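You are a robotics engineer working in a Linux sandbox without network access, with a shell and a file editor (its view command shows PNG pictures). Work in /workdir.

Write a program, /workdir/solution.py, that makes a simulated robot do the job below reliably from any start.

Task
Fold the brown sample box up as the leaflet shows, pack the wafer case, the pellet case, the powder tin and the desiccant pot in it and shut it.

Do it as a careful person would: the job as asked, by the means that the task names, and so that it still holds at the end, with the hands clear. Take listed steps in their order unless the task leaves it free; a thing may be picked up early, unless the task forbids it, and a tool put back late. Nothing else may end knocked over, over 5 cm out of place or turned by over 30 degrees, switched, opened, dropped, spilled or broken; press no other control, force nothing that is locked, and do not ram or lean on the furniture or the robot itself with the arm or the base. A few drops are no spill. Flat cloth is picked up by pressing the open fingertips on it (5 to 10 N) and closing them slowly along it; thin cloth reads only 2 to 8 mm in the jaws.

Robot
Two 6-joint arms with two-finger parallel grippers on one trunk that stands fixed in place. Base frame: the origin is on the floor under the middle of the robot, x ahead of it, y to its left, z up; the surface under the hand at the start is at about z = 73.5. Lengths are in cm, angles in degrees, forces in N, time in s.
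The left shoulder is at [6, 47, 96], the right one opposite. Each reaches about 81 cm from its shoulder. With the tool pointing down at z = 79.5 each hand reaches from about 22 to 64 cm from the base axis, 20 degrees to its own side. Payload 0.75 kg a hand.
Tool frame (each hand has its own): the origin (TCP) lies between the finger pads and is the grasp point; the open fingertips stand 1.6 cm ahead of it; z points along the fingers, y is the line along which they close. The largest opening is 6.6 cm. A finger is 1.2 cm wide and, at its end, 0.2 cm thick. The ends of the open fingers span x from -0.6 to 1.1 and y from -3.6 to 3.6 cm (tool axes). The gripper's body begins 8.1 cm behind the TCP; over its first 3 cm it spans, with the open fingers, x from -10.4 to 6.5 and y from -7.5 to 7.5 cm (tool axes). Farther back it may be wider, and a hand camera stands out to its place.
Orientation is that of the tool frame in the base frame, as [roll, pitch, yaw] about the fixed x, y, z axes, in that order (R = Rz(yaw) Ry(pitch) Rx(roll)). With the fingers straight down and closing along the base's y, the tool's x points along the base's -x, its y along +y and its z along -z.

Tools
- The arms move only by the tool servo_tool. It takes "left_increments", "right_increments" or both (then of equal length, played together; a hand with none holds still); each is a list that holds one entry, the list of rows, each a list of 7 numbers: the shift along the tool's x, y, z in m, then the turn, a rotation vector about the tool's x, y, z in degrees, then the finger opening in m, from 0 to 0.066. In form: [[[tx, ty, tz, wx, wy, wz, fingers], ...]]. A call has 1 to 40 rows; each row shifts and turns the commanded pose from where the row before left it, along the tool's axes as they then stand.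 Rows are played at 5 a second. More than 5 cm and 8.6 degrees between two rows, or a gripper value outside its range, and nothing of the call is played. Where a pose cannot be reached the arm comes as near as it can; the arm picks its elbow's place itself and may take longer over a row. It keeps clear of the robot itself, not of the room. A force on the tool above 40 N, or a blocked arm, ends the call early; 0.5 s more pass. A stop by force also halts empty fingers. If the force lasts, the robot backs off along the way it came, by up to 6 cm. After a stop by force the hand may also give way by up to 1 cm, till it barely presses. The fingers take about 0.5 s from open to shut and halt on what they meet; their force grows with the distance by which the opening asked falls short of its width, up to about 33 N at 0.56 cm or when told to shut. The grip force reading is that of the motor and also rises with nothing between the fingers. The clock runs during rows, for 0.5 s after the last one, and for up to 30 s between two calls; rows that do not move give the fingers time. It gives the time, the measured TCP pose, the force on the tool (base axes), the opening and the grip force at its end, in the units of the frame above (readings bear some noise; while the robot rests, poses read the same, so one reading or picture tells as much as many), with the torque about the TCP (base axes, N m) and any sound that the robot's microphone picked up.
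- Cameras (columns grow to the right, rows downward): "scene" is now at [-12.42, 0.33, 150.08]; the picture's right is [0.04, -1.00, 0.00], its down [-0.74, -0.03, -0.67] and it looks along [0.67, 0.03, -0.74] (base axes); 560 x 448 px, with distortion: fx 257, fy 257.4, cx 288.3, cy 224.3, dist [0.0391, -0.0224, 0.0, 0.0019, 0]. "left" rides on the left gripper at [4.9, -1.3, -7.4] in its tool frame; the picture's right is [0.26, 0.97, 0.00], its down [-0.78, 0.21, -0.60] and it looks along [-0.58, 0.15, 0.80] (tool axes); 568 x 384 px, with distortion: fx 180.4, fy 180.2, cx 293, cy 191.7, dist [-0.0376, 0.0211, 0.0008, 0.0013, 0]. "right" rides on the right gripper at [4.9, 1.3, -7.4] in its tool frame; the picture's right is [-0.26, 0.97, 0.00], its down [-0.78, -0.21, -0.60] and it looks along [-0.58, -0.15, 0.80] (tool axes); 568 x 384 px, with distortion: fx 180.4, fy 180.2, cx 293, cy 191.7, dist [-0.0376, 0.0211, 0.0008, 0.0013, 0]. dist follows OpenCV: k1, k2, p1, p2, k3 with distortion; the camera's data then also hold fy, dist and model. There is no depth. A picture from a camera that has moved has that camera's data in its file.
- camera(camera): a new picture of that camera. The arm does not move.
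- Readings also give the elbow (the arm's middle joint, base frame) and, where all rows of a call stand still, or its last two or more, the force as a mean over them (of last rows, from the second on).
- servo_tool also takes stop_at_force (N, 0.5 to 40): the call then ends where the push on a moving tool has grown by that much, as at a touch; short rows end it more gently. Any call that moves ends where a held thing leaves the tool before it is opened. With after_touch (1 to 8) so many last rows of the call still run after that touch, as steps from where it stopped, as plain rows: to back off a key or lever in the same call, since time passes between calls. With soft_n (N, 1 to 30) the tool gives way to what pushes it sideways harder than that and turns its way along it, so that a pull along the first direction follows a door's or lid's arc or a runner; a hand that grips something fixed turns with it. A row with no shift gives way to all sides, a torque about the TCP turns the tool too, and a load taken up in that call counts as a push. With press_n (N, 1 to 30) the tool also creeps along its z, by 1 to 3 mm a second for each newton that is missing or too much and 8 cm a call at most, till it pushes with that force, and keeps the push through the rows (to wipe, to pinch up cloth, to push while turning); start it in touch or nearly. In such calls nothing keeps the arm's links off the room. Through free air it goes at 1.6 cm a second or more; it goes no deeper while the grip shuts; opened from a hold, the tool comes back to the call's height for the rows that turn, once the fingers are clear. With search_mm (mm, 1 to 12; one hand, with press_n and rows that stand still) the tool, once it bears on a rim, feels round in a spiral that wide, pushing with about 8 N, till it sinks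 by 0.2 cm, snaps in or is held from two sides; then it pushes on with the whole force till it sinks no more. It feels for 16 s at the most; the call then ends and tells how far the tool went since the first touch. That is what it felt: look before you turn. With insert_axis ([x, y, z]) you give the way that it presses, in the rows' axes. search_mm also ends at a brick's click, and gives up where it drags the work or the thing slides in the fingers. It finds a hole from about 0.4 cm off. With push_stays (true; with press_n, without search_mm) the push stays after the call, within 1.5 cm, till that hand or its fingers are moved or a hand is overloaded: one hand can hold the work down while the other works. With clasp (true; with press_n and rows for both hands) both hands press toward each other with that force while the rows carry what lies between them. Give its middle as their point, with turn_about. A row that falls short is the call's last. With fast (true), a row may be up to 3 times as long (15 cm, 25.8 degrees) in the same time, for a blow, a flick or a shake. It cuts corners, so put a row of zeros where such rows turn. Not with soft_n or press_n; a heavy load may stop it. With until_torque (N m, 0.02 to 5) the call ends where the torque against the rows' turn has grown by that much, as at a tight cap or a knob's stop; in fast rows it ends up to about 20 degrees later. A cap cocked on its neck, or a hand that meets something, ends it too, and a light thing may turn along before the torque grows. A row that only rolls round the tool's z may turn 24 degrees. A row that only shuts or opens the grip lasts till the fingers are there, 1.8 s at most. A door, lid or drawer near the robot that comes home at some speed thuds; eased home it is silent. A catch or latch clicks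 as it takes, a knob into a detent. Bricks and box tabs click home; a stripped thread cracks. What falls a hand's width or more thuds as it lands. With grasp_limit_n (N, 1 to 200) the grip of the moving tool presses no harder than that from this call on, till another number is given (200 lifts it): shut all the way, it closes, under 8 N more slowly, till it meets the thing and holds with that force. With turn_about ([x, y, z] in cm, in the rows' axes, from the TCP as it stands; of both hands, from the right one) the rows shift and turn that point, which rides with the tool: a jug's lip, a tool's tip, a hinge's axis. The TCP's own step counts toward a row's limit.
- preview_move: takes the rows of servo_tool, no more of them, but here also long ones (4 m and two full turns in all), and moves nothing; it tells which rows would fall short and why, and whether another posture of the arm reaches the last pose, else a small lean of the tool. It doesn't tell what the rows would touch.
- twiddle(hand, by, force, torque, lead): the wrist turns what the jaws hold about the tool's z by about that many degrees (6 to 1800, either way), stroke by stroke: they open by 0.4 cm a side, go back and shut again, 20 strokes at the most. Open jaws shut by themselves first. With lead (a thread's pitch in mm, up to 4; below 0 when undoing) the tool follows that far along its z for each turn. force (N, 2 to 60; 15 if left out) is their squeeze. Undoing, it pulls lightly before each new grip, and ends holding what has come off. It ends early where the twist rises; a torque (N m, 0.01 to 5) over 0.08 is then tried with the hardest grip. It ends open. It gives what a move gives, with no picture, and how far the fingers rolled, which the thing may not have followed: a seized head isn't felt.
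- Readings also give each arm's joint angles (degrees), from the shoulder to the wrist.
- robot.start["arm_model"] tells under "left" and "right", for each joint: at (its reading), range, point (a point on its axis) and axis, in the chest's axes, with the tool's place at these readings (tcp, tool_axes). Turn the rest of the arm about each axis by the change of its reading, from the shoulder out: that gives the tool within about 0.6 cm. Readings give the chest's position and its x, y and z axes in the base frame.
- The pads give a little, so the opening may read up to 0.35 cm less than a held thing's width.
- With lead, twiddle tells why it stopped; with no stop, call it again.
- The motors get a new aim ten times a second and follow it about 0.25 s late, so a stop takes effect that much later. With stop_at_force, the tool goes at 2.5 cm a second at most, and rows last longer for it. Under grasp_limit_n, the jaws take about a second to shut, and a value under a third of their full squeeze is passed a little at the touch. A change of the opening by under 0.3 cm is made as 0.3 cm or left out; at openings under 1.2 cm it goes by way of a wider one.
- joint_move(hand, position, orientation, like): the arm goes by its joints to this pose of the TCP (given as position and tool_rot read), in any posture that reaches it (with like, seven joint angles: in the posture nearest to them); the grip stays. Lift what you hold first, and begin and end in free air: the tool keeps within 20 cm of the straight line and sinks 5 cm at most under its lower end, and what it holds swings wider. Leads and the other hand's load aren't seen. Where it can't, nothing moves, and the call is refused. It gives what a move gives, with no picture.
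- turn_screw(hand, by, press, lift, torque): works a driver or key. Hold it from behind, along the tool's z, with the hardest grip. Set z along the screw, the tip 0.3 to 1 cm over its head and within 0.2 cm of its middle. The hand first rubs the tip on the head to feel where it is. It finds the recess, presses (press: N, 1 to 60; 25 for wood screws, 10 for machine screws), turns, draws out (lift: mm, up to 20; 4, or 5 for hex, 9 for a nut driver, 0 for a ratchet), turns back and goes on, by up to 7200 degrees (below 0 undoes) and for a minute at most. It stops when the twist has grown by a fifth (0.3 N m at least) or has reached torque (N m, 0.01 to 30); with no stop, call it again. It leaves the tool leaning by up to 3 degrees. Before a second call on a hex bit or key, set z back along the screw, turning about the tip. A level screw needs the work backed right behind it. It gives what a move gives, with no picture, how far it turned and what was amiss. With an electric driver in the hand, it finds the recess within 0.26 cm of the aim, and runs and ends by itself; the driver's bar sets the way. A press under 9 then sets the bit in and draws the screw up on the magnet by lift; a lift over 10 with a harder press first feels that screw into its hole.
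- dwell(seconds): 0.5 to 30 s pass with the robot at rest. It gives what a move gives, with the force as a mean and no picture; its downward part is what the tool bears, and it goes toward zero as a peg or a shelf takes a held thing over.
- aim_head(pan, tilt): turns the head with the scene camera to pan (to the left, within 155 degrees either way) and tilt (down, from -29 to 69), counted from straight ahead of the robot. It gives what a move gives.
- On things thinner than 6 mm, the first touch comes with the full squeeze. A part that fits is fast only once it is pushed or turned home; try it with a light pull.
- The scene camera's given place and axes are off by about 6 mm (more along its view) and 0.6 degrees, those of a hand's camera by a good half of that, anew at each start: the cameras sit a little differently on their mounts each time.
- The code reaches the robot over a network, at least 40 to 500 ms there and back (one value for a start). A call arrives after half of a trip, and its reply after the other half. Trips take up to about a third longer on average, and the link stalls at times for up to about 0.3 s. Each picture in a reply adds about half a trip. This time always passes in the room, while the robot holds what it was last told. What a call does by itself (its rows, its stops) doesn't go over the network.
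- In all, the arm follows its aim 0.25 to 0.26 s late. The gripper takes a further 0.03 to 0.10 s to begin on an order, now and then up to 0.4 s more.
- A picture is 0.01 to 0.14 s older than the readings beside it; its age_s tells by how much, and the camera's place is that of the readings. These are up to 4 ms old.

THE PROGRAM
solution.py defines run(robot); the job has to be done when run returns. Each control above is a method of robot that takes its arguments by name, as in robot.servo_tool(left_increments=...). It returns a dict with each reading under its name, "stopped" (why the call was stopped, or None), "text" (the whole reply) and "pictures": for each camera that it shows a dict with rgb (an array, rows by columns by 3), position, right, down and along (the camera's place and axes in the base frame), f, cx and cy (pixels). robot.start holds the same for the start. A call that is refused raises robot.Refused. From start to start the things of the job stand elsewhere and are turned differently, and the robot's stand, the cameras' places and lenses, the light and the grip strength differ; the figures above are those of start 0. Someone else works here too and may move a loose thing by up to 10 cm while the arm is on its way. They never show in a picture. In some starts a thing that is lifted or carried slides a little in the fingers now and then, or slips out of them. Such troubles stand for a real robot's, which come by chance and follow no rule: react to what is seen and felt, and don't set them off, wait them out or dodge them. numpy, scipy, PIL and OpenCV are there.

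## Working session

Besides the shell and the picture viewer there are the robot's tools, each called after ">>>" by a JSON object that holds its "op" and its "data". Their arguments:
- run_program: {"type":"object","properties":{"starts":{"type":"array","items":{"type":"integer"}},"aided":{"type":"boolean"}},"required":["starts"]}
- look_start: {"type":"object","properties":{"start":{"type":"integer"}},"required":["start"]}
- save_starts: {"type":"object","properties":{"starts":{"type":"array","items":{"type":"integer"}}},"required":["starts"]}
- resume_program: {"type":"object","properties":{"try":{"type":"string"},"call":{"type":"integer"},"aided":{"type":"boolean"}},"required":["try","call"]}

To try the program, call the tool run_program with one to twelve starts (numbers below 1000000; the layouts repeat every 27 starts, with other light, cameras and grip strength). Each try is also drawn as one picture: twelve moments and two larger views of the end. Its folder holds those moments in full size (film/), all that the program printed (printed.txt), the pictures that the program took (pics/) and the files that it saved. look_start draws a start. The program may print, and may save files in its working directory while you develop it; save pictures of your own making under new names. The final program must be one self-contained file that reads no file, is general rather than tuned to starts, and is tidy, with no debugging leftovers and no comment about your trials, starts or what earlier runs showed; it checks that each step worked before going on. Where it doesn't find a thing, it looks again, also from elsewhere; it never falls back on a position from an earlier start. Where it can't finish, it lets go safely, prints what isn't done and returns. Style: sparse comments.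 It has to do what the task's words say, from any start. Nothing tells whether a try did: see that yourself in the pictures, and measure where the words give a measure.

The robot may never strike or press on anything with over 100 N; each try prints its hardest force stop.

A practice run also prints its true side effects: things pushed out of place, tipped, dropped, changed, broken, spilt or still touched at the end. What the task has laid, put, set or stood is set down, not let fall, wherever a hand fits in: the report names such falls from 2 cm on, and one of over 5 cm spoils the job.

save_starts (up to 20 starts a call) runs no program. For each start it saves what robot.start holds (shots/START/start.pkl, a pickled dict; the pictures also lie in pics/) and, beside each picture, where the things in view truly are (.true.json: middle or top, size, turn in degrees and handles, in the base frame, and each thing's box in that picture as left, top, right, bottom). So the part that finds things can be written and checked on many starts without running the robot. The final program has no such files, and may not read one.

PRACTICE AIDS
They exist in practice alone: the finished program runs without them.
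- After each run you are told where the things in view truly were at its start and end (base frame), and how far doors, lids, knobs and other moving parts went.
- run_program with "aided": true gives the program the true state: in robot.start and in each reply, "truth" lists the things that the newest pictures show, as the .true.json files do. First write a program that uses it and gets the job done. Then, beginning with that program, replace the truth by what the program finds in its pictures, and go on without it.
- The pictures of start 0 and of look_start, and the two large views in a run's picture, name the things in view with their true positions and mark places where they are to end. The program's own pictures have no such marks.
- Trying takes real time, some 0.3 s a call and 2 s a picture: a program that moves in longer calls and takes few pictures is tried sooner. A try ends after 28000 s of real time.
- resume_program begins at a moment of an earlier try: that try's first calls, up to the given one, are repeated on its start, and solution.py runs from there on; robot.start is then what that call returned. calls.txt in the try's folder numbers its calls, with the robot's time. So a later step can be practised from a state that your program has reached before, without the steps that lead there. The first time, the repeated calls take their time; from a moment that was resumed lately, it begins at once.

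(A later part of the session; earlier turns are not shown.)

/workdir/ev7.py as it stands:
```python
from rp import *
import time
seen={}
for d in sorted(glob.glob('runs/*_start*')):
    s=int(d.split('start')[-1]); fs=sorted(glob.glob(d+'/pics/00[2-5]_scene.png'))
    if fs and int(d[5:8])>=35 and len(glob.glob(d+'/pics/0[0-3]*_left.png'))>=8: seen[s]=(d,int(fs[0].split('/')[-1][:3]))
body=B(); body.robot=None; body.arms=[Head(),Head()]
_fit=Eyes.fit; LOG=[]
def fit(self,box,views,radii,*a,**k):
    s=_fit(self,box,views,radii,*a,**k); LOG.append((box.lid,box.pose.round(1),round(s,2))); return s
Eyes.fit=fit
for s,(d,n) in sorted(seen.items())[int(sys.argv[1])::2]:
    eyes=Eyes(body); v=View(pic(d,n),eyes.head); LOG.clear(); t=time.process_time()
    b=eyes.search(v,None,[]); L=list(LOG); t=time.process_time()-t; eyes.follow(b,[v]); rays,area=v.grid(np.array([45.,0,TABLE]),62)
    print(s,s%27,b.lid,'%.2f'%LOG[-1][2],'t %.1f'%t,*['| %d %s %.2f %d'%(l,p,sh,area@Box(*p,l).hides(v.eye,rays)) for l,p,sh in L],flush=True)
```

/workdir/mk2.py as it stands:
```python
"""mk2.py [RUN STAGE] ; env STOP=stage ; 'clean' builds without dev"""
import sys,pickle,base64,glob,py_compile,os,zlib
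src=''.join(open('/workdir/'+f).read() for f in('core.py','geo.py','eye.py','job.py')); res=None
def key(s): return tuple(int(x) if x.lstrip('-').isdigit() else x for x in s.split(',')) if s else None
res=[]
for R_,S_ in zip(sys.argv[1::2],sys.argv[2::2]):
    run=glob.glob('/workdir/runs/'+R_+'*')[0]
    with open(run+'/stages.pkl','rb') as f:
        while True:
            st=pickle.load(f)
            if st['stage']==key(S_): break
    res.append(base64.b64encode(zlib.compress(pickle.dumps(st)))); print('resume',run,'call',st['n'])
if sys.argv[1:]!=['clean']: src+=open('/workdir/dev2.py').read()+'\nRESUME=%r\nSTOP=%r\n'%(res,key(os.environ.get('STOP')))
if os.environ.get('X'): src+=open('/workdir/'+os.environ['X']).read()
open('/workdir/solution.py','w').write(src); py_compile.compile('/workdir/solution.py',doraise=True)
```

```bash
cd /workdir && (timeout 250 python3 ev7.py 0 > v/e70.txt 2>&1 & timeout 250 python3 ev7.py 1 > v/e71.txt 2>&1; wait); tail -4 v/e70.txt v/e71.txt; python3 mk2.py clean; awk 'length>120' solution.py | head; python3 -m pyflakes solution.py 2>&1 | head; wc -l solution.py
```

```text
python3.13: No module named pyflakes
1553 solution.py
tail: option used in invalid context -- 4
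```

```bash
cd /workdir && tail -n 8 v/e70.txt; tail -n 8 v/e71.txt; cat ev7.py | head -40
```

```text
203 14 1 0.90 t 0.8 | 1 [46.5  0.2  4.8] 0.90 794 | -1 [45.9 12.8  2.9] 0.52 727
207 18 1 0.88 t 0.9 | 1 [41.4  6.4  7.4] 0.88 902 | -1 [38.9 19.   8.6] 0.55 847
216 0 -1 0.90 t 0.8 | 1 [48.1  2.6 12.5] 0.58 712 | -1 [45.4 14.9 11.1] 0.90 786
221 5 1 0.90 t 0.8 | 1 [44.7  4.2  2. ] 0.90 899 | -1 [44.6 17.   0.1] 0.60 828
224 8 1 0.90 t 0.8 | 1 [49.  -4.6 19.8] 0.90 861 | -1 [45.   7.1 18.4] 0.56 777
226 10 1 0.90 t 0.7 | 1 [48.7 -6.2  1.5] 0.90 799 | -1 [48.7  6.5 -0.2] 0.63 723
229 13 1 0.90 t 0.7 | 1 [47.  -6.8 -6.7] 0.90 918 | -1 [48.8  5.6 -8.9] 0.58 848
237 21 1 0.86 t 2.2 | 1 [43.  3. 30.] 0.86 930 | -1 [36.  13.6 32.2] 0.52 888
205 16 1 0.91 t 1.1 | 1 [46.8 -4.  16.9] 0.91 824 | -1 [43.4  8.2 15.1] 0.54 744
212 23 1 0.87 t 1.6 | 1 [45.1 -0.2 -0.2] 0.88 854 | -1 [45.5 12.5  1.1] 0.45 747
218 2 1 0.90 t 0.9 | 1 [ 45.   -6.  -18.3] 0.90 841 | -1 [ 49.2   5.9 -19.6] 0.60 760
222 6 1 0.89 t 1.2 | 1 [ 40.4  -0.2 -24.5] 0.89 843 | -1 [ 45.8  11.3 -22.6] 0.43 743
225 9 1 0.88 t 1.3 | 1 [46.5  6.7 26.1] 0.88 898 | -1 [40.5 17.9 28.3] 0.54 842
228 12 1 0.91 t 0.8 | 1 [53.   2.3 -7.2] 0.91 777 | -1 [55.  14.7 -9.3] 0.57 711
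233 17 1 0.90 t 1.2 | 1 [ 44.5 -11.3   7.1] 0.90 838 | -1 [43.4  1.3  5.1] 0.50 769
238 22 1 0.90 t 0.6 | 1 [ 42.6  -0.8 -13.3] 0.90 840 | -1 [ 45.7  11.5 -12.7] 0.49 758
from rp import *
import time
seen={}
for d in sorted(glob.glob('runs/*_start*')):
    s=int(d.split('start')[-1]); fs=sorted(glob.glob(d+'/pics/00[2-5]_scene.png'))
    if fs and int(d[5:8])>=35 and len(glob.glob(d+'/pics/0[0-3]*_left.png'))>=8: seen[s]=(d,int(fs[0].split('/')[-1][:3]))
body=B(); body.robot=None; body.arms=[Head(),Head()]
_fit=Eyes.fit; LOG=[]
def fit(self,box,views,radii,*a,**k):
    s=_fit(self,box,views,radii,*a,**k); LOG.append((box.lid,box.pose.round(1),round(s,2))); return s
Eyes.fit=fit
for s,(d,n) in sorted(seen.items())[int(sys.argv[1])::2]:
    eyes=Eyes(body); v=View(pic(d,n),eyes.head); LOG.clear(); t=time.process_time()
    b=eyes.search(v,None,[]); L=list(LOG); t=time.process_time()-t; eyes.follow(b,[v]); rays,area=v.grid(np.array([45.,0,TABLE]),62)
    print(s,s%27,b.lid,'%.2f'%LOG[-1][2],'t %.1f'%t,*['| %d %s %.2f %d'%(l,p,sh,area@Box(*p,l).hides(v.eye,rays)) for l,p,sh in L],flush=True)
```

```bash
cd /workdir && cat v/e70.txt v/e71.txt | awk '{print $2,$3,($4>.8)}' | sort -n | uniq -c | awk '{printf "%s:%s/%s(%s) ",$2,$3,$4,$1}'; cp solution.py final_v4.py; for f in core geo eye job; do cp $f.py ${f}_v4.py; done
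```

```text
0:-1/1(5) 1:1/1(5) 2:1/1(3) 3:1/1(2) 4:1/1(3) 5:1/1(3) 6:1/1(3) 7:1/1(2) 8:1/1(3) 9:1/1(3) 10:1/1(3) 11:1/1(2) 12:1/1(4) 13:1/1(3) 14:1/1(2) 15:1/1(4) 16:1/1(2) 17:1/1(3) 18:1/1(2) 19:1/1(1) 20:1/1(1) 21:1/1(3) 22:1/1(2) 23:1/1(4) 24:1/1(1) 25:1/1(2) 26:1/1(1) 
```

>>> {"op": "run_program", "data": {"starts": [243,245,248,250,253,255,257,260,262,264,265,268]}}

```text
start 243: the program ran to its end; ended at 789 s after 396 calls; force stops 1, the hardest at 40 N; side effects: none; picture: runs/075_start243/film.png
truly, at the start (base frame, cm): brown sample box middle [45.7, 13.6, 73.6], turned -169.0 degrees; wafer case middle [57.3, 34.9, 74.4], turned 119.0 degrees; brown sample box inside top [45.8, 13.4, 73.8], turned -169.0 degrees; pellet case middle [50.2, 45.5, 74.4], turned 161.0 degrees; powder tin middle [55.1, -35.3, 74.5], turned -173.0 degrees; desiccant pot middle [42.0, -20.1, 74.5], turned 95.0 degrees; brown sample box right front ear middle [33.4, 21.6, 73.6], turned to -0.0 degrees (shut 90.0, open 0.0); brown sample box wall top middle [43.3, 26.1, 73.6], turned to -0.0 degrees (shut 90.0, open 0.0); brown sample box inner wall middle [42.7, 28.8, 73.6], turned to 0.0 degrees (shut 90.0, open 0.0); brown sample box front wall middle [43.8, 23.4, 73.6], turned to -0.0 degrees (shut 90.0, open 0.0); brown sample box right side middle [35.4, 11.5, 73.6], turned to -0.0 degrees (shut 90.0, open 0.0); brown sample box right back ear middle [37.3, 1.7, 73.6], turned to 0.0 degrees (shut 90.0, open 0.0); brown sample box right lid wing middle [40.2, -7.8, 73.6], turned to 0.0 degrees (shut 90.0, open 0.0); brown sample box left front ear middle [54.1, 25.6, 73.6], turned to -0.0 degrees (shut 90.0, open 0.0); brown sample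 box left side middle [56.1, 15.6, 73.6], turned to -0.0 degrees (shut 90.0, open 0.0); brown sample box lid middle [49.5, -5.7, 73.6], turned to 0.0 degrees (shut 90.0, open 0.0)
truly, at the end (base frame, cm): brown sample box middle [43.9, 3.9, 73.6], turned 179.0 degrees; wafer case middle [57.3, 34.9, 74.4], turned 119.0 degrees; brown sample box inside top [43.9, 3.7, 73.8], turned 179.0 degrees; pellet case middle [50.2, 45.5, 74.4], turned 161.0 degrees; powder tin middle [55.1, -35.3, 74.5], turned -173.0 degrees; desiccant pot middle [41.8, -35.1, 74.5], turned 77.0 degrees; brown sample box lid flap middle [43.2, -24.8, 73.7], turned to 0.2 degrees (shut 90.0, open 0.0); brown sample box wall top middle [44.1, 14.5, 77.8], turned to 29.0 degrees (shut 90.0, open 0.0); brown sample box right lid wing middle [33.9, -15.8, 73.7], turned to 1.4 degrees (shut 90.0, open 0.0); column lid middle [56.1, 69.5, 74.5], turned -180.0 degrees; relief valve middle [63.0, 61.5, 75.5], turned -180.0 degrees; brown sample box inner wall middle [44.1, 12.4, 79.2], turned to 71.6 degrees (shut 90.0, open 0.0); brown sample box lid middle [43.4, -15.8, 73.7], turned to -0.1 degrees (shut 90.0, open 0.0); brown sample box right front ear middle [38.2, 11.4, 76.7], turned to 87.7 degrees (shut 90.0, open 0.0); brown sample box front wall middle [44.1, 13.0, 75.6], turned to 53.1 degrees (shut 90.0, open 0.0); brown sample box left lid wing middle [52.9, -16.3, 73.7], turned to 0.2 degrees (shut 90.0, open 0.0)
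truly, parts that move: brown sample box right front ear turns from 90 (shut) to 0 (open) degrees: -0 at the start, -30.3 to 152.1 on the way, 87.7 at the end; brown sample box wall top turns from 90 (shut) to 0 (open) degrees: -0 at the start, -15.3 to 82.2 on the way, 29 at the end; brown sample box inner wall turns from 90 (shut) to 0 (open) degrees: 0 at the start, 0 to 121.9 on the way, 71.6 at the end; brown sample box front wall turns from 90 (shut) to 0 (open) degrees: -0 at the start, -0.2 to 92.5 on the way, 53.1 at the end; brown sample box right side turns from 90 (shut) to 0 (open) degrees: -0 at the start, -0 to 148.5 on the way, 76.6 at the end; brown sample box right back ear turns from 90 (shut) to 0 (open) degrees: 0 at the start, -30.2 to 159.8 on the way, 80.7 at the end; brown sample box right lid wing turns from 90 (shut) to 0 (open) degrees: 0 at the start, 0 to 1.6 on the way, 1.4 at the end; brown sample box left front ear turns from 90 (shut) to 0 (open) degrees: -0 at the start, -19.9 to 153.9 on the way, 78.2 at the end
Trying again: stopped in row 4 (left hand): the force on the tool passed its limit at 40 N (the readings are from after the stop); the commanded pose is now the measured one
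Not done: lock the front wall; fold the far wing up; fold the near wing up; fold the flap up; square the back ears; pack the wafer case; pack the pellet case; pack the powder tin; pack the desiccant pot; raise the back wall; shut the lid

start 245: the program ran to its end; ended at 886 s after 416 calls; force stops 0; side effects: none; picture: runs/075_start245/film.png
truly, at the start (base frame, cm): brown sample box middle [43.8, -5.5, 73.6], turned -18.0 degrees; wafer case middle [36.6, 26.9, 74.4], turned 81.0 degrees; brown sample box inside top [43.8, -5.3, 73.8], turned -18.0 degrees; pellet case middle [64.6, 32.9, 74.4], turned -102.0 degrees; powder tin middle [35.9, -27.4, 74.5], turned 175.0 degrees; desiccant pot middle [47.0, -27.7, 74.5], turned -68.0 degrees; brown sample box left lid wing middle [40.9, 16.4, 73.6], turned to 0.0 degrees (shut 90.0, open 0.0); brown sample box lid middle [49.9, 13.2, 73.6], turned to 0.0 degrees (shut 90.0, open 0.0); brown sample box lid flap middle [52.7, 21.8, 73.6], turned to 0.0 degrees (shut 90.0, open 0.0); brown sample box left back ear middle [36.9, 7.3, 73.6], turned to 0.0 degrees (shut 90.0, open 0.0); brown sample box inner wall middle [39.0, -20.2, 73.6], turned to 0.0 degrees (shut 90.0, open 0.0); brown sample box wall top middle [39.8, -17.7, 73.6], turned to -0.0 degrees (shut 90.0, open 0.0); brown sample box front wall middle [40.7, -15.1, 73.6], turned to -0.0 degrees (shut 90.0, open 0.0); brown sample box back wall middle [46.9, 4.1, 73.6], turned to -0.0 degrees (shut 90.0, open 0.0); brown sample box left front ear middle [30.6, -12.0, 73.6], turned to -0.0 degrees (shut 90.0, open 0.0); brown sample box right lid wing middle [59.0, 10.5, 73.6], turned to 0.0 degrees (shut 90.0, open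 0.0)
truly, at the end (base frame, cm): brown sample box middle [42.2, -5.5, 73.6], turned -1.0 degrees; brown sample box inside top [42.2, -5.3, 73.8], turned -1.0 degrees; column lid middle [56.1, 64.5, 74.5], turned 180.0 degrees; relief valve middle [63.0, 56.5, 75.5], turned 180.0 degrees; brown sample box wall top middle [42.1, -12.9, 78.4], turned to 91.9 degrees (shut 90.0, open 0.0); brown sample box front wall middle [42.1, -13.2, 76.1], turned to 89.4 degrees (shut 90.0, open 0.0); brown sample box inner wall middle [42.1, -12.5, 76.1], turned to 87.3 degrees (shut 90.0, open 0.0); column lid middle [64.3, 64.5, 74.5], turned 180.0 degrees; brass nut middle [59.0, 72.0, 74.3], turned 180.0 degrees
truly, parts that move: brown sample box left lid wing turns from 90 (shut) to 0 (open) degrees: 0 at the start, 0 to 172 on the way, 90.1 at the end; brown sample box lid turns from 90 (shut) to 0 (open) degrees: 0 at the start, -0.3 to 95.1 on the way, 95.1 at the end; brown sample box lid flap turns from 90 (shut) to 0 (open) degrees: 0 at the start, 0 to 115.2 on the way, 84.5 at the end; brown sample box left back ear turns from 90 (shut) to 0 (open) degrees: 0 at the start, -30.6 to 167.2 on the way, 89.4 at the end; brown sample box inner wall turns from 90 (shut) to 0 (open) degrees: 0 at the start, 0 to 116.6 on the way, 87.3 at the end; brown sample box wall top turns from 90 (shut) to 0 (open) degrees: -0 at the start, -0 to 96.3 on the way, 91.9 at the end; brown sample box front wall turns from 90 (shut) to 0 (open) degrees: -0 at the start, -0.2 to 90.8 on the way, 89.4 at the end; brown sample box back wall turns from 90 (shut) to 0 (open) degrees: -0 at the start, -0.2 to 90.5 on the way, 87.5 at the end
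The box is folded, packed and shut.

start 248: the program ran to its end; ended at 822 s after 416 calls; force stops 0; side effects: none; picture: runs/075_start248/film.png
truly, at the start (base frame, cm): brown sample box middle [46.3, 3.4, 73.6], turned 3.0 degrees; wafer case middle [40.8, 45.2, 74.4], turned -163.0 degrees; brown sample box inside top [46.3, 3.6, 73.8], turned 3.0 degrees; pellet case middle [55.6, 37.8, 74.4], turned 36.0 degrees; powder tin middle [46.0, -20.0, 74.5], turned -151.0 degrees; desiccant pot middle [34.8, -15.5, 74.5], turned 0.0 degrees; brown sample box left front ear middle [36.3, -7.3, 73.6], turned to -0.0 degrees (shut 90.0, open 0.0); brown sample box wall top middle [46.9, -9.4, 73.6], turned to -0.0 degrees (shut 90.0, open 0.0); brown sample box inner wall middle [47.0, -12.1, 73.6], turned to 0.0 degrees (shut 90.0, open 0.0); brown sample box front wall middle [46.8, -6.7, 73.6], turned to -0.0 degrees (shut 90.0, open 0.0); brown sample box left side middle [35.8, 2.9, 73.6], turned to -0.0 degrees (shut 90.0, open 0.0); brown sample box lid flap middle [45.1, 32.1, 73.6], turned to 0.0 degrees (shut 90.0, open 0.0); brown sample box lid middle [45.5, 23.0, 73.6], turned to 0.0 degrees (shut 90.0, open 0.0); brown sample box left lid wing middle [35.9, 22.9, 73.6], turned to 0.0 degrees (shut 90.0, open 0.0); brown sample box right lid wing middle [55.0, 23.7, 73.6], turned to 0.0 degrees (shut 90.0, open 0.0); brown sample box back wall middle [45.9, 13.5, 73.6], turned to -0.0 degrees (shut 90.0, open 0.0)
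truly, at the end (base frame, cm): brown sample box middle [42.3, -4.8, 73.6], turned 0.0 degrees; brown sample box inside top [42.3, -4.7, 73.8], turned 0.0 degrees; brown sample box wall top middle [42.2, -12.2, 78.4], turned to 92.0 degrees (shut 90.0, open 0.0); brown sample box front wall middle [42.2, -12.5, 76.1], turned to 89.4 degrees (shut 90.0, open 0.0); brown sample box inner wall middle [42.2, -11.8, 76.1], turned to 87.5 degrees (shut 90.0, open 0.0); relief valve middle [63.0, 66.5, 75.5], turned 180.0 degrees; brown sample box lid flap middle [42.2, -11.4, 76.4], turned to 86.1 degrees (shut 90.0, open 0.0); column lid middle [56.1, 74.5, 74.5], turned 180.0 degrees
truly, parts that move: brown sample box left front ear turns from 90 (shut) to 0 (open) degrees: -0 at the start, -28.7 to 154.8 on the way, 90 at the end; brown sample box wall top turns from 90 (shut) to 0 (open) degrees: -0 at the start, -0 to 92 on the way, 92 at the end; brown sample box inner wall turns from 90 (shut) to 0 (open) degrees: 0 at the start, 0 to 109.6 on the way, 87.5 at the end; brown sample box front wall turns from 90 (shut) to 0 (open) degrees: -0 at the start, -0.2 to 91.1 on the way, 89.4 at the end; brown sample box left side turns from 90 (shut) to 0 (open) degrees: -0 at the start, -0 to 148 on the way, 90 at the end; brown sample box lid flap turns from 90 (shut) to 0 (open) degrees: 0 at the start, 0 to 107.6 on the way, 86.1 at the end; brown sample box lid turns from 90 (shut) to 0 (open) degrees: 0 at the start, -0.2 to 93.2 on the way, 93.2 at the end; brown sample box left lid wing turns from 90 (shut) to 0 (open) degrees: 0 at the start, 0 to 172 on the way, 89 at the end
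Trying again: the fingers missed the wafer case
The box is folded, packed and shut.

start 250: the program ran to its end; ended at 856 s after 417 calls; force stops 0; side effects: none; picture: runs/075_start250/film.png
truly, at the start (base frame, cm): brown sample box middle [42.4, 1.7, 73.6], turned 12.0 degrees; wafer case middle [63.0, 23.8, 74.4], turned -105.0 degrees; brown sample box inside top [42.4, 1.8, 73.8], turned 12.0 degrees; pellet case middle [54.6, 34.1, 74.4], turned 39.0 degrees; powder tin middle [51.6, -33.8, 74.5], turned -53.0 degrees; desiccant pot middle [33.9, -27.4, 74.5], turned 42.0 degrees; brown sample box lid middle [38.2, 20.8, 73.6], turned to 0.0 degrees (shut 90.0, open 0.0); brown sample box right lid wing middle [47.5, 23.2, 73.6], turned to 0.0 degrees (shut 90.0, open 0.0); brown sample box lid flap middle [36.3, 29.7, 73.6], turned to 0.0 degrees (shut 90.0, open 0.0); brown sample box back wall middle [40.3, 11.5, 73.6], turned to -0.0 degrees (shut 90.0, open 0.0); brown sample box left lid wing middle [28.9, 19.1, 73.6], turned to 0.0 degrees (shut 90.0, open 0.0); brown sample box right back ear middle [50.6, 13.7, 73.6], turned to 0.0 degrees (shut 90.0, open 0.0); brown sample box left back ear middle [30.0, 9.2, 73.6], turned to 0.0 degrees (shut 90.0, open 0.0); brown sample box left front ear middle [34.3, -10.6, 73.6], turned to -0.0 degrees (shut 90.0, open 0.0); brown sample box right side middle [52.8, 3.9, 73.6], turned to -0.0 degrees (shut 90.0, open 0.0); brown sample box left side middle [32.1, -0.6, 73.6], turned to 0.0 degrees (shut 90.0, open 0.0)
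truly, at the end (base frame, cm): brown sample box middle [42.4, -5.4, 73.6], turned -1.0 degrees; brown sample box inside top [42.4, -5.2, 73.8], turned -1.0 degrees; column lid middle [56.1, 59.5, 74.5], turned -180.0 degrees; relief valve middle [63.0, 51.5, 75.5], turned -180.0 degrees; brown sample box wall top middle [42.4, -12.7, 78.4], turned to 92.3 degrees (shut 90.0, open 0.0); brass nut middle [59.0, 67.0, 74.3], turned 180.0 degrees; brown sample box front wall middle [42.4, -13.0, 76.1], turned to 89.4 degrees (shut 90.0, open 0.0); column lid middle [64.3, 59.5, 74.5], turned -180.0 degrees; brown sample box inner wall middle [42.4, -12.3, 76.1], turned to 86.9 degrees (shut 90.0, open 0.0)
truly, parts that move: brown sample box lid turns from 90 (shut) to 0 (open) degrees: 0 at the start, -0.2 to 95.2 on the way, 95.1 at the end; brown sample box right lid wing turns from 90 (shut) to 0 (open) degrees: 0 at the start, 0 to 172 on the way, 90.6 at the end; brown sample box lid flap turns from 90 (shut) to 0 (open) degrees: 0 at the start, 0 to 108.7 on the way, 84.5 at the end; brown sample box back wall turns from 90 (shut) to 0 (open) degrees: -0 at the start, -0.2 to 90.5 on the way, 87.5 at the end; brown sample box left lid wing turns from 90 (shut) to 0 (open) degrees: 0 at the start, 0 to 172 on the way, 90.3 at the end; brown sample box right back ear turns from 90 (shut) to 0 (open) degrees: 0 at the start, -22.4 to 165.5 on the way, 89.4 at the end; brown sample box left back ear turns from 90 (shut) to 0 (open) degrees: 0 at the start, -28.7 to 167.5 on the way, 89.4 at the end; brown sample box left front ear turns from 90 (shut) to 0 (open) degrees: -0 at the start, -28.7 to 153.5 on the way, 90 at the end
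The box is folded, packed and shut.

start 253: the program ran to its end; ended at 914 s after 460 calls; force stops 0; side effects: none; picture: runs/075_start253/film.png
truly, at the start (base frame, cm): brown sample box middle [48.3, -6.6, 73.6], turned 1.0 degrees; wafer case middle [42.9, 32.0, 74.4], turned -160.0 degrees; brown sample box inside top [48.3, -6.5, 73.8], turned 1.0 degrees; pellet case middle [57.0, 41.1, 74.4], turned -23.0 degrees; powder tin middle [52.6, -29.8, 74.5], turned -125.0 degrees; desiccant pot middle [44.6, -43.2, 74.5], turned -157.0 degrees; brown sample box left lid wing middle [38.3, 13.1, 73.6], turned to 0.0 degrees (shut 90.0, open 0.0); brown sample box left back ear middle [37.5, 3.1, 73.6], turned to 0.0 degrees (shut 90.0, open 0.0); brown sample box lid middle [47.8, 13.0, 73.6], turned to 0.0 degrees (shut 90.0, open 0.0); brown sample box left front ear middle [38.0, -17.1, 73.6], turned to -0.0 degrees (shut 90.0, open 0.0); brown sample box lid flap middle [47.6, 22.1, 73.6], turned to 0.0 degrees (shut 90.0, open 0.0); brown sample box left side middle [37.7, -6.9, 73.6], turned to -0.0 degrees (shut 90.0, open 0.0); brown sample box back wall middle [48.1, 3.4, 73.6], turned to -0.0 degrees (shut 90.0, open 0.0); brown sample box front wall middle [48.5, -16.7, 73.6], turned to -0.0 degrees (shut 90.0, open 0.0); brown sample box wall top middle [48.6, -19.5, 73.6], turned to -0.0 degrees (shut 90.0, open 0.0); brown sample box inner wall middle [48.7, -22.2, 73.6], turned to 0.0 degrees (shut 90.0, open 0.0)
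truly, at the end (base frame, cm): brown sample box middle [41.7, -4.6, 73.6], turned 0.0 degrees; brown sample box inside top [41.7, -4.4, 73.8], turned 0.0 degrees; column lid middle [56.1, 64.5, 74.5], turned 180.0 degrees; relief valve middle [63.0, 56.5, 75.5], turned 180.0 degrees; brown sample box wall top middle [41.7, -11.9, 78.5], turned to 90.3 degrees (shut 90.0, open 0.0); brown sample box front wall middle [41.7, -12.3, 76.1], turned to 89.4 degrees (shut 90.0, open 0.0); brown sample box inner wall middle [41.7, -11.6, 76.1], turned to 89.0 degrees (shut 90.0, open 0.0); brown sample box lid flap middle [41.7, -11.1, 76.4], turned to 86.3 degrees (shut 90.0, open 0.0); column lid middle [64.3, 64.5, 74.5], turned 180.0 degrees
truly, parts that move: brown sample box left lid wing turns from 90 (shut) to 0 (open) degrees: 0 at the start, 0 to 172 on the way, 90.1 at the end; brown sample box left back ear turns from 90 (shut) to 0 (open) degrees: 0 at the start, -30 to 167.6 on the way, 89.4 at the end; brown sample box lid turns from 90 (shut) to 0 (open) degrees: 0 at the start, -0.2 to 93.1 on the way, 93.1 at the end; brown sample box left front ear turns from 90 (shut) to 0 (open) degrees: -0 at the start, -30 to 155.3 on the way, 90 at the end; brown sample box lid flap turns from 90 (shut) to 0 (open) degrees: 0 at the start, 0 to 109.9 on the way, 86.3 at the end; brown sample box left side turns from 90 (shut) to 0 (open) degrees: -0 at the start, -0 to 148.4 on the way, 89.3 at the end; brown sample box back wall turns from 90 (shut) to 0 (open) degrees: -0 at the start, -0.1 to 90.5 on the way, 87.4 at the end; brown sample box front wall turns from 90 (shut) to 0 (open) degrees: -0 at the start, -0.2 to 90.7 on the way, 89.4 at the end
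Trying again: the fingers missed the pellet case
The box is folded, packed and shut.

start 255: the program ran to its end; ended at 749 s after 384 calls; force stops 0; side effects: none; picture: runs/075_start255/film.png
truly, at the start (base frame, cm): brown sample box middle [51.0, 2.4, 73.6], turned -7.0 degrees; wafer case middle [39.4, 34.0, 74.4], turned -35.0 degrees; brown sample box inside top [51.0, 2.5, 73.8], turned -7.0 degrees; pellet case middle [47.1, 39.7, 74.4], turned 147.0 degrees; powder tin middle [46.0, -33.7, 74.5], turned 106.0 degrees; desiccant pot middle [59.3, -25.0, 74.5], turned 70.0 degrees; brown sample box left front ear middle [39.3, -6.5, 73.6], turned to -0.0 degrees (shut 90.0, open 0.0); brown sample box left side middle [40.5, 3.7, 73.6], turned to -0.0 degrees (shut 90.0, open 0.0); brown sample box left back ear middle [41.8, 13.6, 73.6], turned to 0.0 degrees (shut 90.0, open 0.0); brown sample box wall top middle [49.4, -10.4, 73.6], turned to -0.0 degrees (shut 90.0, open 0.0); brown sample box front wall middle [49.8, -7.6, 73.6], turned to -0.0 degrees (shut 90.0, open 0.0); brown sample box inner wall middle [49.1, -13.0, 73.6], turned to 0.0 degrees (shut 90.0, open 0.0); brown sample box left lid wing middle [44.0, 23.3, 73.6], turned to 0.0 degrees (shut 90.0, open 0.0); brown sample box back wall middle [52.3, 12.4, 73.6], turned to -0.0 degrees (shut 90.0, open 0.0); brown sample box lid middle [53.4, 21.8, 73.6], turned to 0.0 degrees (shut 90.0, open 0.0); brown sample box right front ear middle [60.2, -9.1, 73.6], turned to -0.0 degrees (shut 90.0, open 0.0)
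truly, at the end (base frame, cm): brown sample box middle [42.3, -5.1, 73.6], turned 1.0 degrees; brown sample box inside top [42.3, -4.9, 73.8], turned 1.0 degrees; brown sample box wall top middle [42.4, -12.5, 78.5], turned to 90.1 degrees (shut 90.0, open 0.0); brown sample box front wall middle [42.4, -12.8, 76.1], turned to 89.4 degrees (shut 90.0, open 0.0); brown sample box inner wall middle [42.4, -12.1, 76.1], turned to 89.5 degrees (shut 90.0, open 0.0); column lid middle [61.1, 69.5, 74.5], turned -180.0 degrees; relief valve middle [68.0, 61.5, 75.5], turned -180.0 degrees
truly, parts that move: brown sample box left front ear turns from 90 (shut) to 0 (open) degrees: -0 at the start, -31.4 to 154.5 on the way, 90 at the end; brown sample box left side turns from 90 (shut) to 0 (open) degrees: -0 at the start, -0 to 148.8 on the way, 89.7 at the end; brown sample box left back ear turns from 90 (shut) to 0 (open) degrees: 0 at the start, -31.3 to 166.2 on the way, 89.5 at the end; brown sample box wall top turns from 90 (shut) to 0 (open) degrees: -0 at the start, -0 to 90.1 on the way, 90.1 at the end; brown sample box front wall turns from 90 (shut) to 0 (open) degrees: -0 at the start, -0.2 to 90.8 on the way, 89.4 at the end; brown sample box inner wall turns from 90 (shut) to 0 (open) degrees: 0 at the start, 0 to 109.8 on the way, 89.5 at the end; brown sample box left lid wing turns from 90 (shut) to 0 (open) degrees: 0 at the start, 0 to 172 on the way, 89.8 at the end; brown sample box back wall turns from 90 (shut) to 0 (open) degrees: -0 at the start, -0.2 to 90.5 on the way, 87.5 at the end
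The box is folded, packed and shut.

start 257: the program ran to its end; ended at 998 s after 502 calls; force stops 0; side effects: none; picture: runs/075_start257/film.png
truly, at the start (base frame, cm): brown sample box middle [47.2, 0.1, 73.6], turned 5.0 degrees; wafer case middle [34.0, 34.9, 74.4], turned 141.0 degrees; brown sample box inside top [47.2, 0.3, 73.8], turned 5.0 degrees; pellet case middle [52.4, 37.3, 74.4], turned -24.0 degrees; powder tin middle [31.5, 0.9, 74.5], turned -61.0 degrees; desiccant pot middle [62.3, -30.2, 74.5], turned -5.0 degrees; brown sample box left side middle [36.6, -0.7, 73.6], turned to -0.0 degrees (shut 90.0, open 0.0); brown sample box left front ear middle [37.5, -10.9, 73.6], turned to -0.0 degrees (shut 90.0, open 0.0); brown sample box front wall middle [48.0, -9.9, 73.6], turned to -0.0 degrees (shut 90.0, open 0.0); brown sample box lid flap middle [44.8, 28.8, 73.6], turned to 0.0 degrees (shut 90.0, open 0.0); brown sample box left back ear middle [35.8, 9.2, 73.6], turned to 0.0 degrees (shut 90.0, open 0.0); brown sample box wall top middle [48.2, -12.6, 73.6], turned to -0.0 degrees (shut 90.0, open 0.0); brown sample box inner wall middle [48.5, -15.3, 73.6], turned to 0.0 degrees (shut 90.0, open 0.0); brown sample box lid middle [45.5, 19.7, 73.6], turned to 0.0 degrees (shut 90.0, open 0.0); brown sample box left lid wing middle [36.0, 19.2, 73.6], turned to 0.0 degrees (shut 90.0, open 0.0); brown sample box back wall middle [46.3, 10.2, 73.6], turned to -0.0 degrees (shut 90.0, open 0.0)
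truly, at the end (base frame, cm): brown sample box middle [43.0, -5.2, 73.6], turned 1.0 degrees; brown sample box inside top [43.0, -5.0, 73.8], turned 1.0 degrees; column lid middle [56.1, 69.5, 74.5], turned 180.0 degrees; relief valve middle [63.0, 61.5, 75.5], turned 180.0 degrees; brown sample box wall top middle [43.1, -12.5, 78.4], turned to 94.2 degrees (shut 90.0, open 0.0); brown sample box front wall middle [43.2, -12.9, 76.1], turned to 89.5 degrees (shut 90.0, open 0.0); brown sample box inner wall middle [43.1, -12.2, 76.0], turned to 85.8 degrees (shut 90.0, open 0.0)
truly, parts that move: brown sample box left side turns from 90 (shut) to 0 (open) degrees: -0 at the start, -0.1 to 148.8 on the way, 89.8 at the end; brown sample box left front ear turns from 90 (shut) to 0 (open) degrees: -0 at the start, -31.2 to 161.2 on the way, 90 at the end; brown sample box front wall turns from 90 (shut) to 0 (open) degrees: -0 at the start, -0.2 to 90.9 on the way, 89.5 at the end; brown sample box lid flap turns from 90 (shut) to 0 (open) degrees: 0 at the start, 0 to 108 on the way, 84.2 at the end; brown sample box left back ear turns from 90 (shut) to 0 (open) degrees: 0 at the start, -31.2 to 166.5 on the way, 89.4 at the end; brown sample box wall top turns from 90 (shut) to 0 (open) degrees: -0 at the start, -0 to 94.4 on the way, 94.2 at the end; brown sample box inner wall turns from 90 (shut) to 0 (open) degrees: 0 at the start, 0 to 109.1 on the way, 85.8 at the end; brown sample box lid turns from 90 (shut) to 0 (open) degrees: 0 at the start, -0.2 to 94.4 on the way, 94.4 at the end
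The box is folded, packed and shut.

start 260: the program ran to its end; ended at 1118 s after 509 calls; force stops 1, the hardest at 40 N; side effects: none; picture: runs/075_start260/film.png
truly, at the start (base frame, cm): brown sample box middle [45.5, -12.0, 73.6], turned 7.0 degrees; wafer case middle [38.5, 26.4, 74.4], turned 24.0 degrees; brown sample box inside top [45.5, -11.9, 73.8], turned 7.0 degrees; pellet case middle [62.8, 17.5, 74.4], turned -180.0 degrees; powder tin middle [57.6, -37.8, 74.5], turned 74.0 degrees; desiccant pot middle [44.8, -33.8, 74.5], turned -76.0 degrees; brown sample box left front ear middle [36.2, -23.4, 73.6], turned to -0.0 degrees (shut 90.0, open 0.0); brown sample box inner wall middle [47.3, -27.4, 73.6], turned to 0.0 degrees (shut 90.0, open 0.0); brown sample box wall top middle [47.0, -24.8, 73.6], turned to -0.0 degrees (shut 90.0, open 0.0); brown sample box front wall middle [46.6, -22.0, 73.6], turned to -0.0 degrees (shut 90.0, open 0.0); brown sample box left lid wing middle [33.7, 6.7, 73.6], turned to 0.0 degrees (shut 90.0, open 0.0); brown sample box left back ear middle [33.8, -3.3, 73.6], turned to 0.0 degrees (shut 90.0, open 0.0); brown sample box lid middle [43.2, 7.5, 73.6], turned to 0.0 degrees (shut 90.0, open 0.0); brown sample box left side middle [35.0, -13.3, 73.6], turned to -0.0 degrees (shut 90.0, open 0.0); brown sample box back wall middle [44.3, -2.0, 73.6], turned to -0.0 degrees (shut 90.0, open 0.0); brown sample box lid flap middle [42.2, 16.5, 73.6], turned to 0.0 degrees (shut 90.0, open 0.0)
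truly, at the end (base frame, cm): brown sample box middle [42.3, -5.3, 73.6], turned 0.0 degrees; brown sample box inside top [42.3, -5.2, 73.8], turned 0.0 degrees; column lid middle [56.1, 59.5, 74.5], turned 180.0 degrees; relief valve middle [63.0, 51.5, 75.5], turned 180.0 degrees; brass nut middle [59.0, 67.0, 74.3], turned 180.0 degrees; brown sample box wall top middle [42.2, -12.7, 78.4], turned to 91.2 degrees (shut 90.0, open 0.0); column lid middle [64.3, 59.5, 74.5], turned 180.0 degrees; brown sample box front wall middle [42.2, -13.0, 76.1], turned to 89.4 degrees (shut 90.0, open 0.0); brown sample box inner wall middle [42.2, -12.3, 76.1], turned to 88.0 degrees (shut 90.0, open 0.0); pressure gauge middle [71.0, 51.5, 75.3], turned 180.0 degrees
truly, parts that move: brown sample box left front ear turns from 90 (shut) to 0 (open) degrees: -0 at the start, -30.9 to 157 on the way, 89.6 at the end; brown sample box inner wall turns from 90 (shut) to 0 (open) degrees: 0 at the start, 0 to 107.9 on the way, 88 at the end; brown sample box wall top turns from 90 (shut) to 0 (open) degrees: -0 at the start, -0 to 95.8 on the way, 91.2 at the end; brown sample box front wall turns from 90 (shut) to 0 (open) degrees: -0 at the start, -0.2 to 91 on the way, 89.4 at the end; brown sample box left lid wing turns from 90 (shut) to 0 (open) degrees: 0 at the start, 0 to 172 on the way, 90.9 at the end; brown sample box left back ear turns from 90 (shut) to 0 (open) degrees: 0 at the start, -30.9 to 167.9 on the way, 89.4 at the end; brown sample box lid turns from 90 (shut) to 0 (open) degrees: 0 at the start, -0.1 to 95.2 on the way, 95.1 at the end; brown sample box left side turns from 90 (shut) to 0 (open) degrees: -0 at the start, -0 to 148.7 on the way, 89.7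 at the end
Trying again: the fingers missed the desiccant pot
The box is folded, packed and shut.

start 262: the program ran to its end; ended at 950 s after 488 calls; force stops 0; side effects: none; picture: runs/075_start262/film.png
truly, at the start (base frame, cm): brown sample box middle [47.5, -5.6, 73.6], turned 14.0 degrees; wafer case middle [40.9, 39.3, 74.4], turned -68.0 degrees; brown sample box inside top [47.4, -5.4, 73.8], turned 14.0 degrees; pellet case middle [38.2, 28.7, 74.4], turned 19.0 degrees; powder tin middle [45.5, -31.6, 74.5], turned -165.0 degrees; desiccant pot middle [53.9, -35.7, 74.5], turned -153.0 degrees; brown sample box left lid wing middle [33.4, 11.4, 73.6], turned to 0.0 degrees (shut 90.0, open 0.0); brown sample box left front ear middle [39.7, -18.1, 73.6], turned to -0.0 degrees (shut 90.0, open 0.0); brown sample box lid middle [42.7, 13.4, 73.6], turned to 0.0 degrees (shut 90.0, open 0.0); brown sample box lid flap middle [40.5, 22.3, 73.6], turned to 0.0 degrees (shut 90.0, open 0.0); brown sample box left back ear middle [34.8, 1.6, 73.6], turned to 0.0 degrees (shut 90.0, open 0.0); brown sample box left side middle [37.2, -8.2, 73.6], turned to 0.0 degrees (shut 90.0, open 0.0); brown sample box wall top middle [50.6, -18.0, 73.6], turned to -0.0 degrees (shut 90.0, open 0.0); brown sample box front wall middle [49.9, -15.4, 73.6], turned to -0.0 degrees (shut 90.0, open 0.0); brown sample box inner wall middle [51.2, -20.7, 73.6], turned to 0.0 degrees (shut 90.0, open 0.0); brown sample box back wall middle [45.0, 4.2, 73.6], turned to -0.0 degrees (shut 90.0, open 0.0)
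truly, at the end (base frame, cm): brown sample box middle [42.8, -5.0, 73.6], turned 0.0 degrees; brown sample box inside top [42.8, -4.8, 73.8], turned 0.0 degrees; column lid middle [61.1, 59.5, 74.5], turned 180.0 degrees; brown sample box wall top middle [42.8, -12.3, 78.4], turned to 91.6 degrees (shut 90.0, open 0.0); brown sample box front wall middle [42.8, -12.7, 76.1], turned to 89.5 degrees (shut 90.0, open 0.0); brown sample box inner wall middle [42.8, -12.0, 76.1], turned to 88.9 degrees (shut 90.0, open 0.0); relief valve middle [68.0, 51.5, 75.5], turned 180.0 degrees
truly, parts that move: brown sample box left lid wing turns from 90 (shut) to 0 (open) degrees: 0 at the start, 0 to 172 on the way, 89.6 at the end; brown sample box left front ear turns from 90 (shut) to 0 (open) degrees: -0 at the start, -30.5 to 154.2 on the way, 90 at the end; brown sample box lid turns from 90 (shut) to 0 (open) degrees: 0 at the start, -0.2 to 95.2 on the way, 95.1 at the end; brown sample box lid flap turns from 90 (shut) to 0 (open) degrees: 0 at the start, 0 to 108.7 on the way, 83 at the end; brown sample box left back ear turns from 90 (shut) to 0 (open) degrees: 0 at the start, -30.5 to 166.6 on the way, 89.5 at the end; brown sample box left side turns from 90 (shut) to 0 (open) degrees: 0 at the start, 0 to 148.5 on the way, 89.7 at the end; brown sample box wall top turns from 90 (shut) to 0 (open) degrees: -0 at the start, -0 to 91.6 on the way, 91.6 at the end; brown sample box front wall turns from 90 (shut) to 0 (open) degrees: -0 at the start, -0.2 to 90.9 on the way, 89.5 at the end
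Trying again: the fingers missed the powder tin
The box is folded, packed and shut.

start 264: the program ran to its end; ended at 826 s after 411 calls; force stops 0; side effects: none; picture: runs/075_start264/film.png
truly, at the start (base frame, cm): brown sample box middle [42.6, 3.5, 73.6], turned 30.0 degrees; wafer case middle [62.8, 38.9, 74.4], turned -120.0 degrees; brown sample box inside top [42.5, 3.7, 73.8], turned 30.0 degrees; pellet case middle [56.6, 27.8, 74.4], turned -98.0 degrees; powder tin middle [44.8, -35.1, 74.5], turned 71.0 degrees; desiccant pot middle [34.2, -23.3, 74.5], turned 77.0 degrees; brown sample box left front ear middle [38.7, -10.7, 73.6], turned to -0.0 degrees (shut 90.0, open 0.0); brown sample box left side middle [33.5, -1.8, 73.6], turned to 0.0 degrees (shut 90.0, open 0.0); brown sample box back wall middle [37.5, 12.2, 73.6], turned to -0.0 degrees (shut 90.0, open 0.0); brown sample box front wall middle [47.7, -5.2, 73.6], turned to -0.0 degrees (shut 90.0, open 0.0); brown sample box wall top middle [49.1, -7.5, 73.6], turned to -0.0 degrees (shut 90.0, open 0.0); brown sample box inner wall middle [50.4, -9.9, 73.6], turned to 0.0 degrees (shut 90.0, open 0.0); brown sample box lid middle [32.7, 20.4, 73.6], turned to -0.0 degrees (shut 90.0, open 0.0); brown sample box left back ear middle [28.4, 6.8, 73.6], turned to 0.0 degrees (shut 90.0, open 0.0); brown sample box left lid wing middle [24.3, 15.9, 73.6], turned to 0.0 degrees (shut 90.0, open 0.0); brown sample box right back ear middle [46.6, 17.5, 73.6], turned to 0.0 degrees (shut 90.0, open 0.0)
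truly, at the end (base frame, cm): brown sample box middle [42.5, -5.5, 73.6], turned 1.0 degrees; brown sample box inside top [42.5, -5.3, 73.8], turned 1.0 degrees; column lid middle [56.1, 69.5, 74.5], turned 180.0 degrees; relief valve middle [63.0, 61.5, 75.5], turned 180.0 degrees; brown sample box wall top middle [42.6, -12.8, 78.5], turned to 90.0 degrees (shut 90.0, open 0.0); brown sample box front wall middle [42.6, -13.1, 76.1], turned to 89.4 degrees (shut 90.0, open 0.0); brown sample box inner wall middle [42.6, -12.5, 76.1], turned to 90.3 degrees (shut 90.0, open 0.0); brown sample box lid flap middle [42.6, -12.0, 76.1], turned to 84.4 degrees (shut 90.0, open 0.0)
truly, parts that move: brown sample box left front ear turns from 90 (shut) to 0 (open) degrees: -0 at the start, -31.6 to 156.9 on the way, 90 at the end; brown sample box left side turns from 90 (shut) to 0 (open) degrees: 0 at the start, 0 to 148.8 on the way, 89.5 at the end; brown sample box back wall turns from 90 (shut) to 0 (open) degrees: -0 at the start, -0.2 to 90.5 on the way, 87.4 at the end; brown sample box front wall turns from 90 (shut) to 0 (open) degrees: -0 at the start, -0.2 to 90.9 on the way, 89.4 at the end; brown sample box wall top turns from 90 (shut) to 0 (open) degrees: -0 at the start, -0 to 90.2 on the way, 90 at the end; brown sample box inner wall turns from 90 (shut) to 0 (open) degrees: 0 at the start, 0 to 109.8 on the way, 90.3 at the end; brown sample box lid turns from 90 (shut) to 0 (open) degrees: -0 at the start, -0.1 to 94 on the way, 94 at the end; brown sample box left back ear turns from 90 (shut) to 0 (open) degrees: 0 at the start, -31.6 to 166.9 on the way, 89.4 at the end
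The box is folded, packed and shut.

start 265: the program ran to its end; ended at 877 s after 390 calls; force stops 0; side effects: none; picture: runs/075_start265/film.png
truly, at the start (base frame, cm): brown sample box middle [42.0, -1.3, 73.6], turned -13.0 degrees; wafer case middle [48.8, 37.3, 74.4], turned -80.0 degrees; brown sample box inside top [42.1, -1.2, 73.8], turned -13.0 degrees; pellet case middle [40.6, 36.9, 74.4], turned 86.0 degrees; powder tin middle [69.5, -28.3, 74.5], turned 79.0 degrees; desiccant pot middle [41.4, -30.6, 74.5], turned -6.0 degrees; brown sample box left front ear middle [29.4, -8.9, 73.6], turned to -0.0 degrees (shut 90.0, open 0.0); brown sample box front wall middle [39.7, -11.2, 73.6], turned to -0.0 degrees (shut 90.0, open 0.0); brown sample box wall top middle [39.1, -13.8, 73.6], turned to -0.0 degrees (shut 90.0, open 0.0); brown sample box inner wall middle [38.5, -16.4, 73.6], turned to 0.0 degrees (shut 90.0, open 0.0); brown sample box left side middle [31.7, 1.1, 73.6], turned to -0.0 degrees (shut 90.0, open 0.0); brown sample box right front ear middle [49.9, -13.7, 73.6], turned to -0.0 degrees (shut 90.0, open 0.0); brown sample box left back ear middle [34.0, 10.8, 73.6], turned to 0.0 degrees (shut 90.0, open 0.0); brown sample box right side middle [52.3, -3.8, 73.6], turned to -0.0 degrees (shut 90.0, open 0.0); brown sample box left lid wing middle [37.3, 20.2, 73.6], turned to 0.0 degrees (shut 90.0, open 0.0); brown sample box back wall middle [44.3, 8.5, 73.6], turned to -0.0 degrees (shut 90.0, open 0.0)
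truly, at the end (base frame, cm): brown sample box middle [42.4, -4.9, 73.6], turned -1.0 degrees; brown sample box inside top [42.4, -4.7, 73.8], turned -1.0 degrees; column lid middle [56.1, 69.5, 74.5], turned 180.0 degrees; relief valve middle [63.0, 61.5, 75.5], turned 180.0 degrees; brown sample box wall top middle [42.3, -12.3, 78.4], turned to 93.3 degrees (shut 90.0, open 0.0); brown sample box front wall middle [42.3, -12.6, 76.1], turned to 89.4 degrees (shut 90.0, open 0.0); brown sample box inner wall middle [42.3, -11.9, 76.0], turned to 85.8 degrees (shut 90.0, open 0.0)
truly, parts that move: brown sample box left front ear turns from 90 (shut) to 0 (open) degrees: -0 at the start, -29.9 to 154.1 on the way, 90 at the end; brown sample box front wall turns from 90 (shut) to 0 (open) degrees: -0 at the start, -0.2 to 91 on the way, 89.4 at the end; brown sample box wall top turns from 90 (shut) to 0 (open) degrees: -0 at the start, -0 to 97.1 on the way, 93.3 at the end; brown sample box inner wall turns from 90 (shut) to 0 (open) degrees: 0 at the start, 0 to 109.4 on the way, 85.8 at the end; brown sample box left side turns from 90 (shut) to 0 (open) degrees: -0 at the start, -0 to 148.4 on the way, 89.7 at the end; brown sample box right front ear turns from 90 (shut) to 0 (open) degrees: -0 at the start, -22.9 to 156.2 on the way, 89.6 at the end; brown sample box left back ear turns from 90 (shut) to 0 (open) degrees: 0 at the start, -29.8 to 167.8 on the way, 89.4 at the end; brown sample box right side turns from 90 (shut) to 0 (open) degrees: -0 at the start, -0 to 145.5 on the way, 89.7 at the end
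The box is folded, packed and shut.

start 268: the program ran to its end; ended at 866 s after 422 calls; force stops 0; side effects: none; picture: runs/075_start268/film.png
truly, at the start (base frame, cm): brown sample box middle [47.4, 4.8, 73.6], turned 2.0 degrees; wafer case middle [38.1, 38.9, 74.4], turned 109.0 degrees; brown sample box inside top [47.4, 5.0, 73.8], turned 2.0 degrees; pellet case middle [61.9, 40.0, 74.4], turned -71.0 degrees; powder tin middle [36.8, -36.0, 74.5], turned -172.0 degrees; desiccant pot middle [31.0, -9.1, 74.5], turned -155.0 degrees; brown sample box left lid wing middle [37.1, 24.3, 73.6], turned to 0.0 degrees (shut 90.0, open 0.0); brown sample box lid middle [46.6, 24.4, 73.6], turned to 0.0 degrees (shut 90.0, open 0.0); brown sample box lid flap middle [46.3, 33.5, 73.6], turned to 0.0 degrees (shut 90.0, open 0.0); brown sample box back wall middle [47.0, 14.9, 73.6], turned to -0.0 degrees (shut 90.0, open 0.0); brown sample box left back ear middle [36.5, 14.4, 73.6], turned to 0.0 degrees (shut 90.0, open 0.0); brown sample box right lid wing middle [56.2, 25.1, 73.6], turned to 0.0 degrees (shut 90.0, open 0.0); brown sample box left front ear middle [37.3, -5.9, 73.6], turned to -0.0 degrees (shut 90.0, open 0.0); brown sample box right back ear middle [57.6, 15.2, 73.6], turned to 0.0 degrees (shut 90.0, open 0.0); brown sample box left side middle [36.9, 4.4, 73.6], turned to -0.0 degrees (shut 90.0, open 0.0); brown sample box front wall middle [47.8, -5.3, 73.6], turned to -0.0 degrees (shut 90.0, open 0.0)
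truly, at the end (base frame, cm): brown sample box middle [42.2, -5.4, 73.6], turned 0.0 degrees; brown sample box inside top [42.2, -5.3, 73.8], turned 0.0 degrees; column lid middle [56.1, 69.5, 74.5], turned -180.0 degrees; relief valve middle [63.0, 61.5, 75.5], turned -180.0 degrees; brown sample box wall top middle [42.2, -12.8, 78.4], turned to 91.2 degrees (shut 90.0, open 0.0); brown sample box front wall middle [42.2, -13.1, 76.1], turned to 89.4 degrees (shut 90.0, open 0.0); brown sample box inner wall middle [42.2, -12.4, 76.1], turned to 88.0 degrees (shut 90.0, open 0.0)
truly, parts that move: brown sample box left lid wing turns from 90 (shut) to 0 (open) degrees: 0 at the start, 0 to 172 on the way, 90 at the end; brown sample box lid turns from 90 (shut) to 0 (open) degrees: 0 at the start, -0.2 to 95.2 on the way, 95.1 at the end; brown sample box lid flap turns from 90 (shut) to 0 (open) degrees: 0 at the start, 0 to 103.7 on the way, 84.5 at the end; brown sample box back wall turns from 90 (shut) to 0 (open) degrees: -0 at the start, -0.3 to 90.5 on the way, 87.5 at the end; brown sample box left back ear turns from 90 (shut) to 0 (open) degrees: 0 at the start, -30.3 to 167.1 on the way, 89.4 at the end; brown sample box right lid wing turns from 90 (shut) to 0 (open) degrees: 0 at the start, 0 to 172 on the way, 90.1 at the end; brown sample box left front ear turns from 90 (shut) to 0 (open) degrees: -0 at the start, -30.3 to 155.2 on the way, 90 at the end; brown sample box right back ear turns from 90 (shut) to 0 (open) degrees: 0 at the start, -22.2 to 160.8 on the way, 89.4 at the end
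The box is folded, packed and shut.
```

```bash
cd /workdir; ls runs/075_start245 runs/075_start245/film; python3 -c "
from PIL import Image
import glob
for f in sorted(glob.glob('runs/075_start245/film/*')): print(f, Image.open(f).size)
print(Image.open('runs/075_start245/film.png').size)"
```

```text
runs/075_start245:
calls.txt
film
film.png
pics
printed.txt
solution.py

runs/075_start245/film:
00_0s.png
01_59s.png
02_118s.png
03_202s.png
04_329s.png
05_432s.png
06_468s.png
07_564s.png
08_663s.png
09_760s.png
10_827s.png
11_886s.png
runs/075_start245/film/00_0s.png (640, 400)
runs/075_start245/film/01_59s.png (640, 400)
runs/075_start245/film/02_118s.png (640, 400)
runs/075_start245/film/03_202s.png (640, 400)
runs/075_start245/film/04_329s.png (640, 400)
runs/075_start245/film/05_432s.png (640, 400)
runs/075_start245/film/06_468s.png (640, 400)
runs/075_start245/film/07_564s.png (640, 400)
runs/075_start245/film/08_663s.png (640, 400)
runs/075_start245/film/09_760s.png (640, 400)
runs/075_start245/film/10_827s.png (640, 400)
runs/075_start245/film/11_886s.png (640, 400)
(1280, 1000)
```

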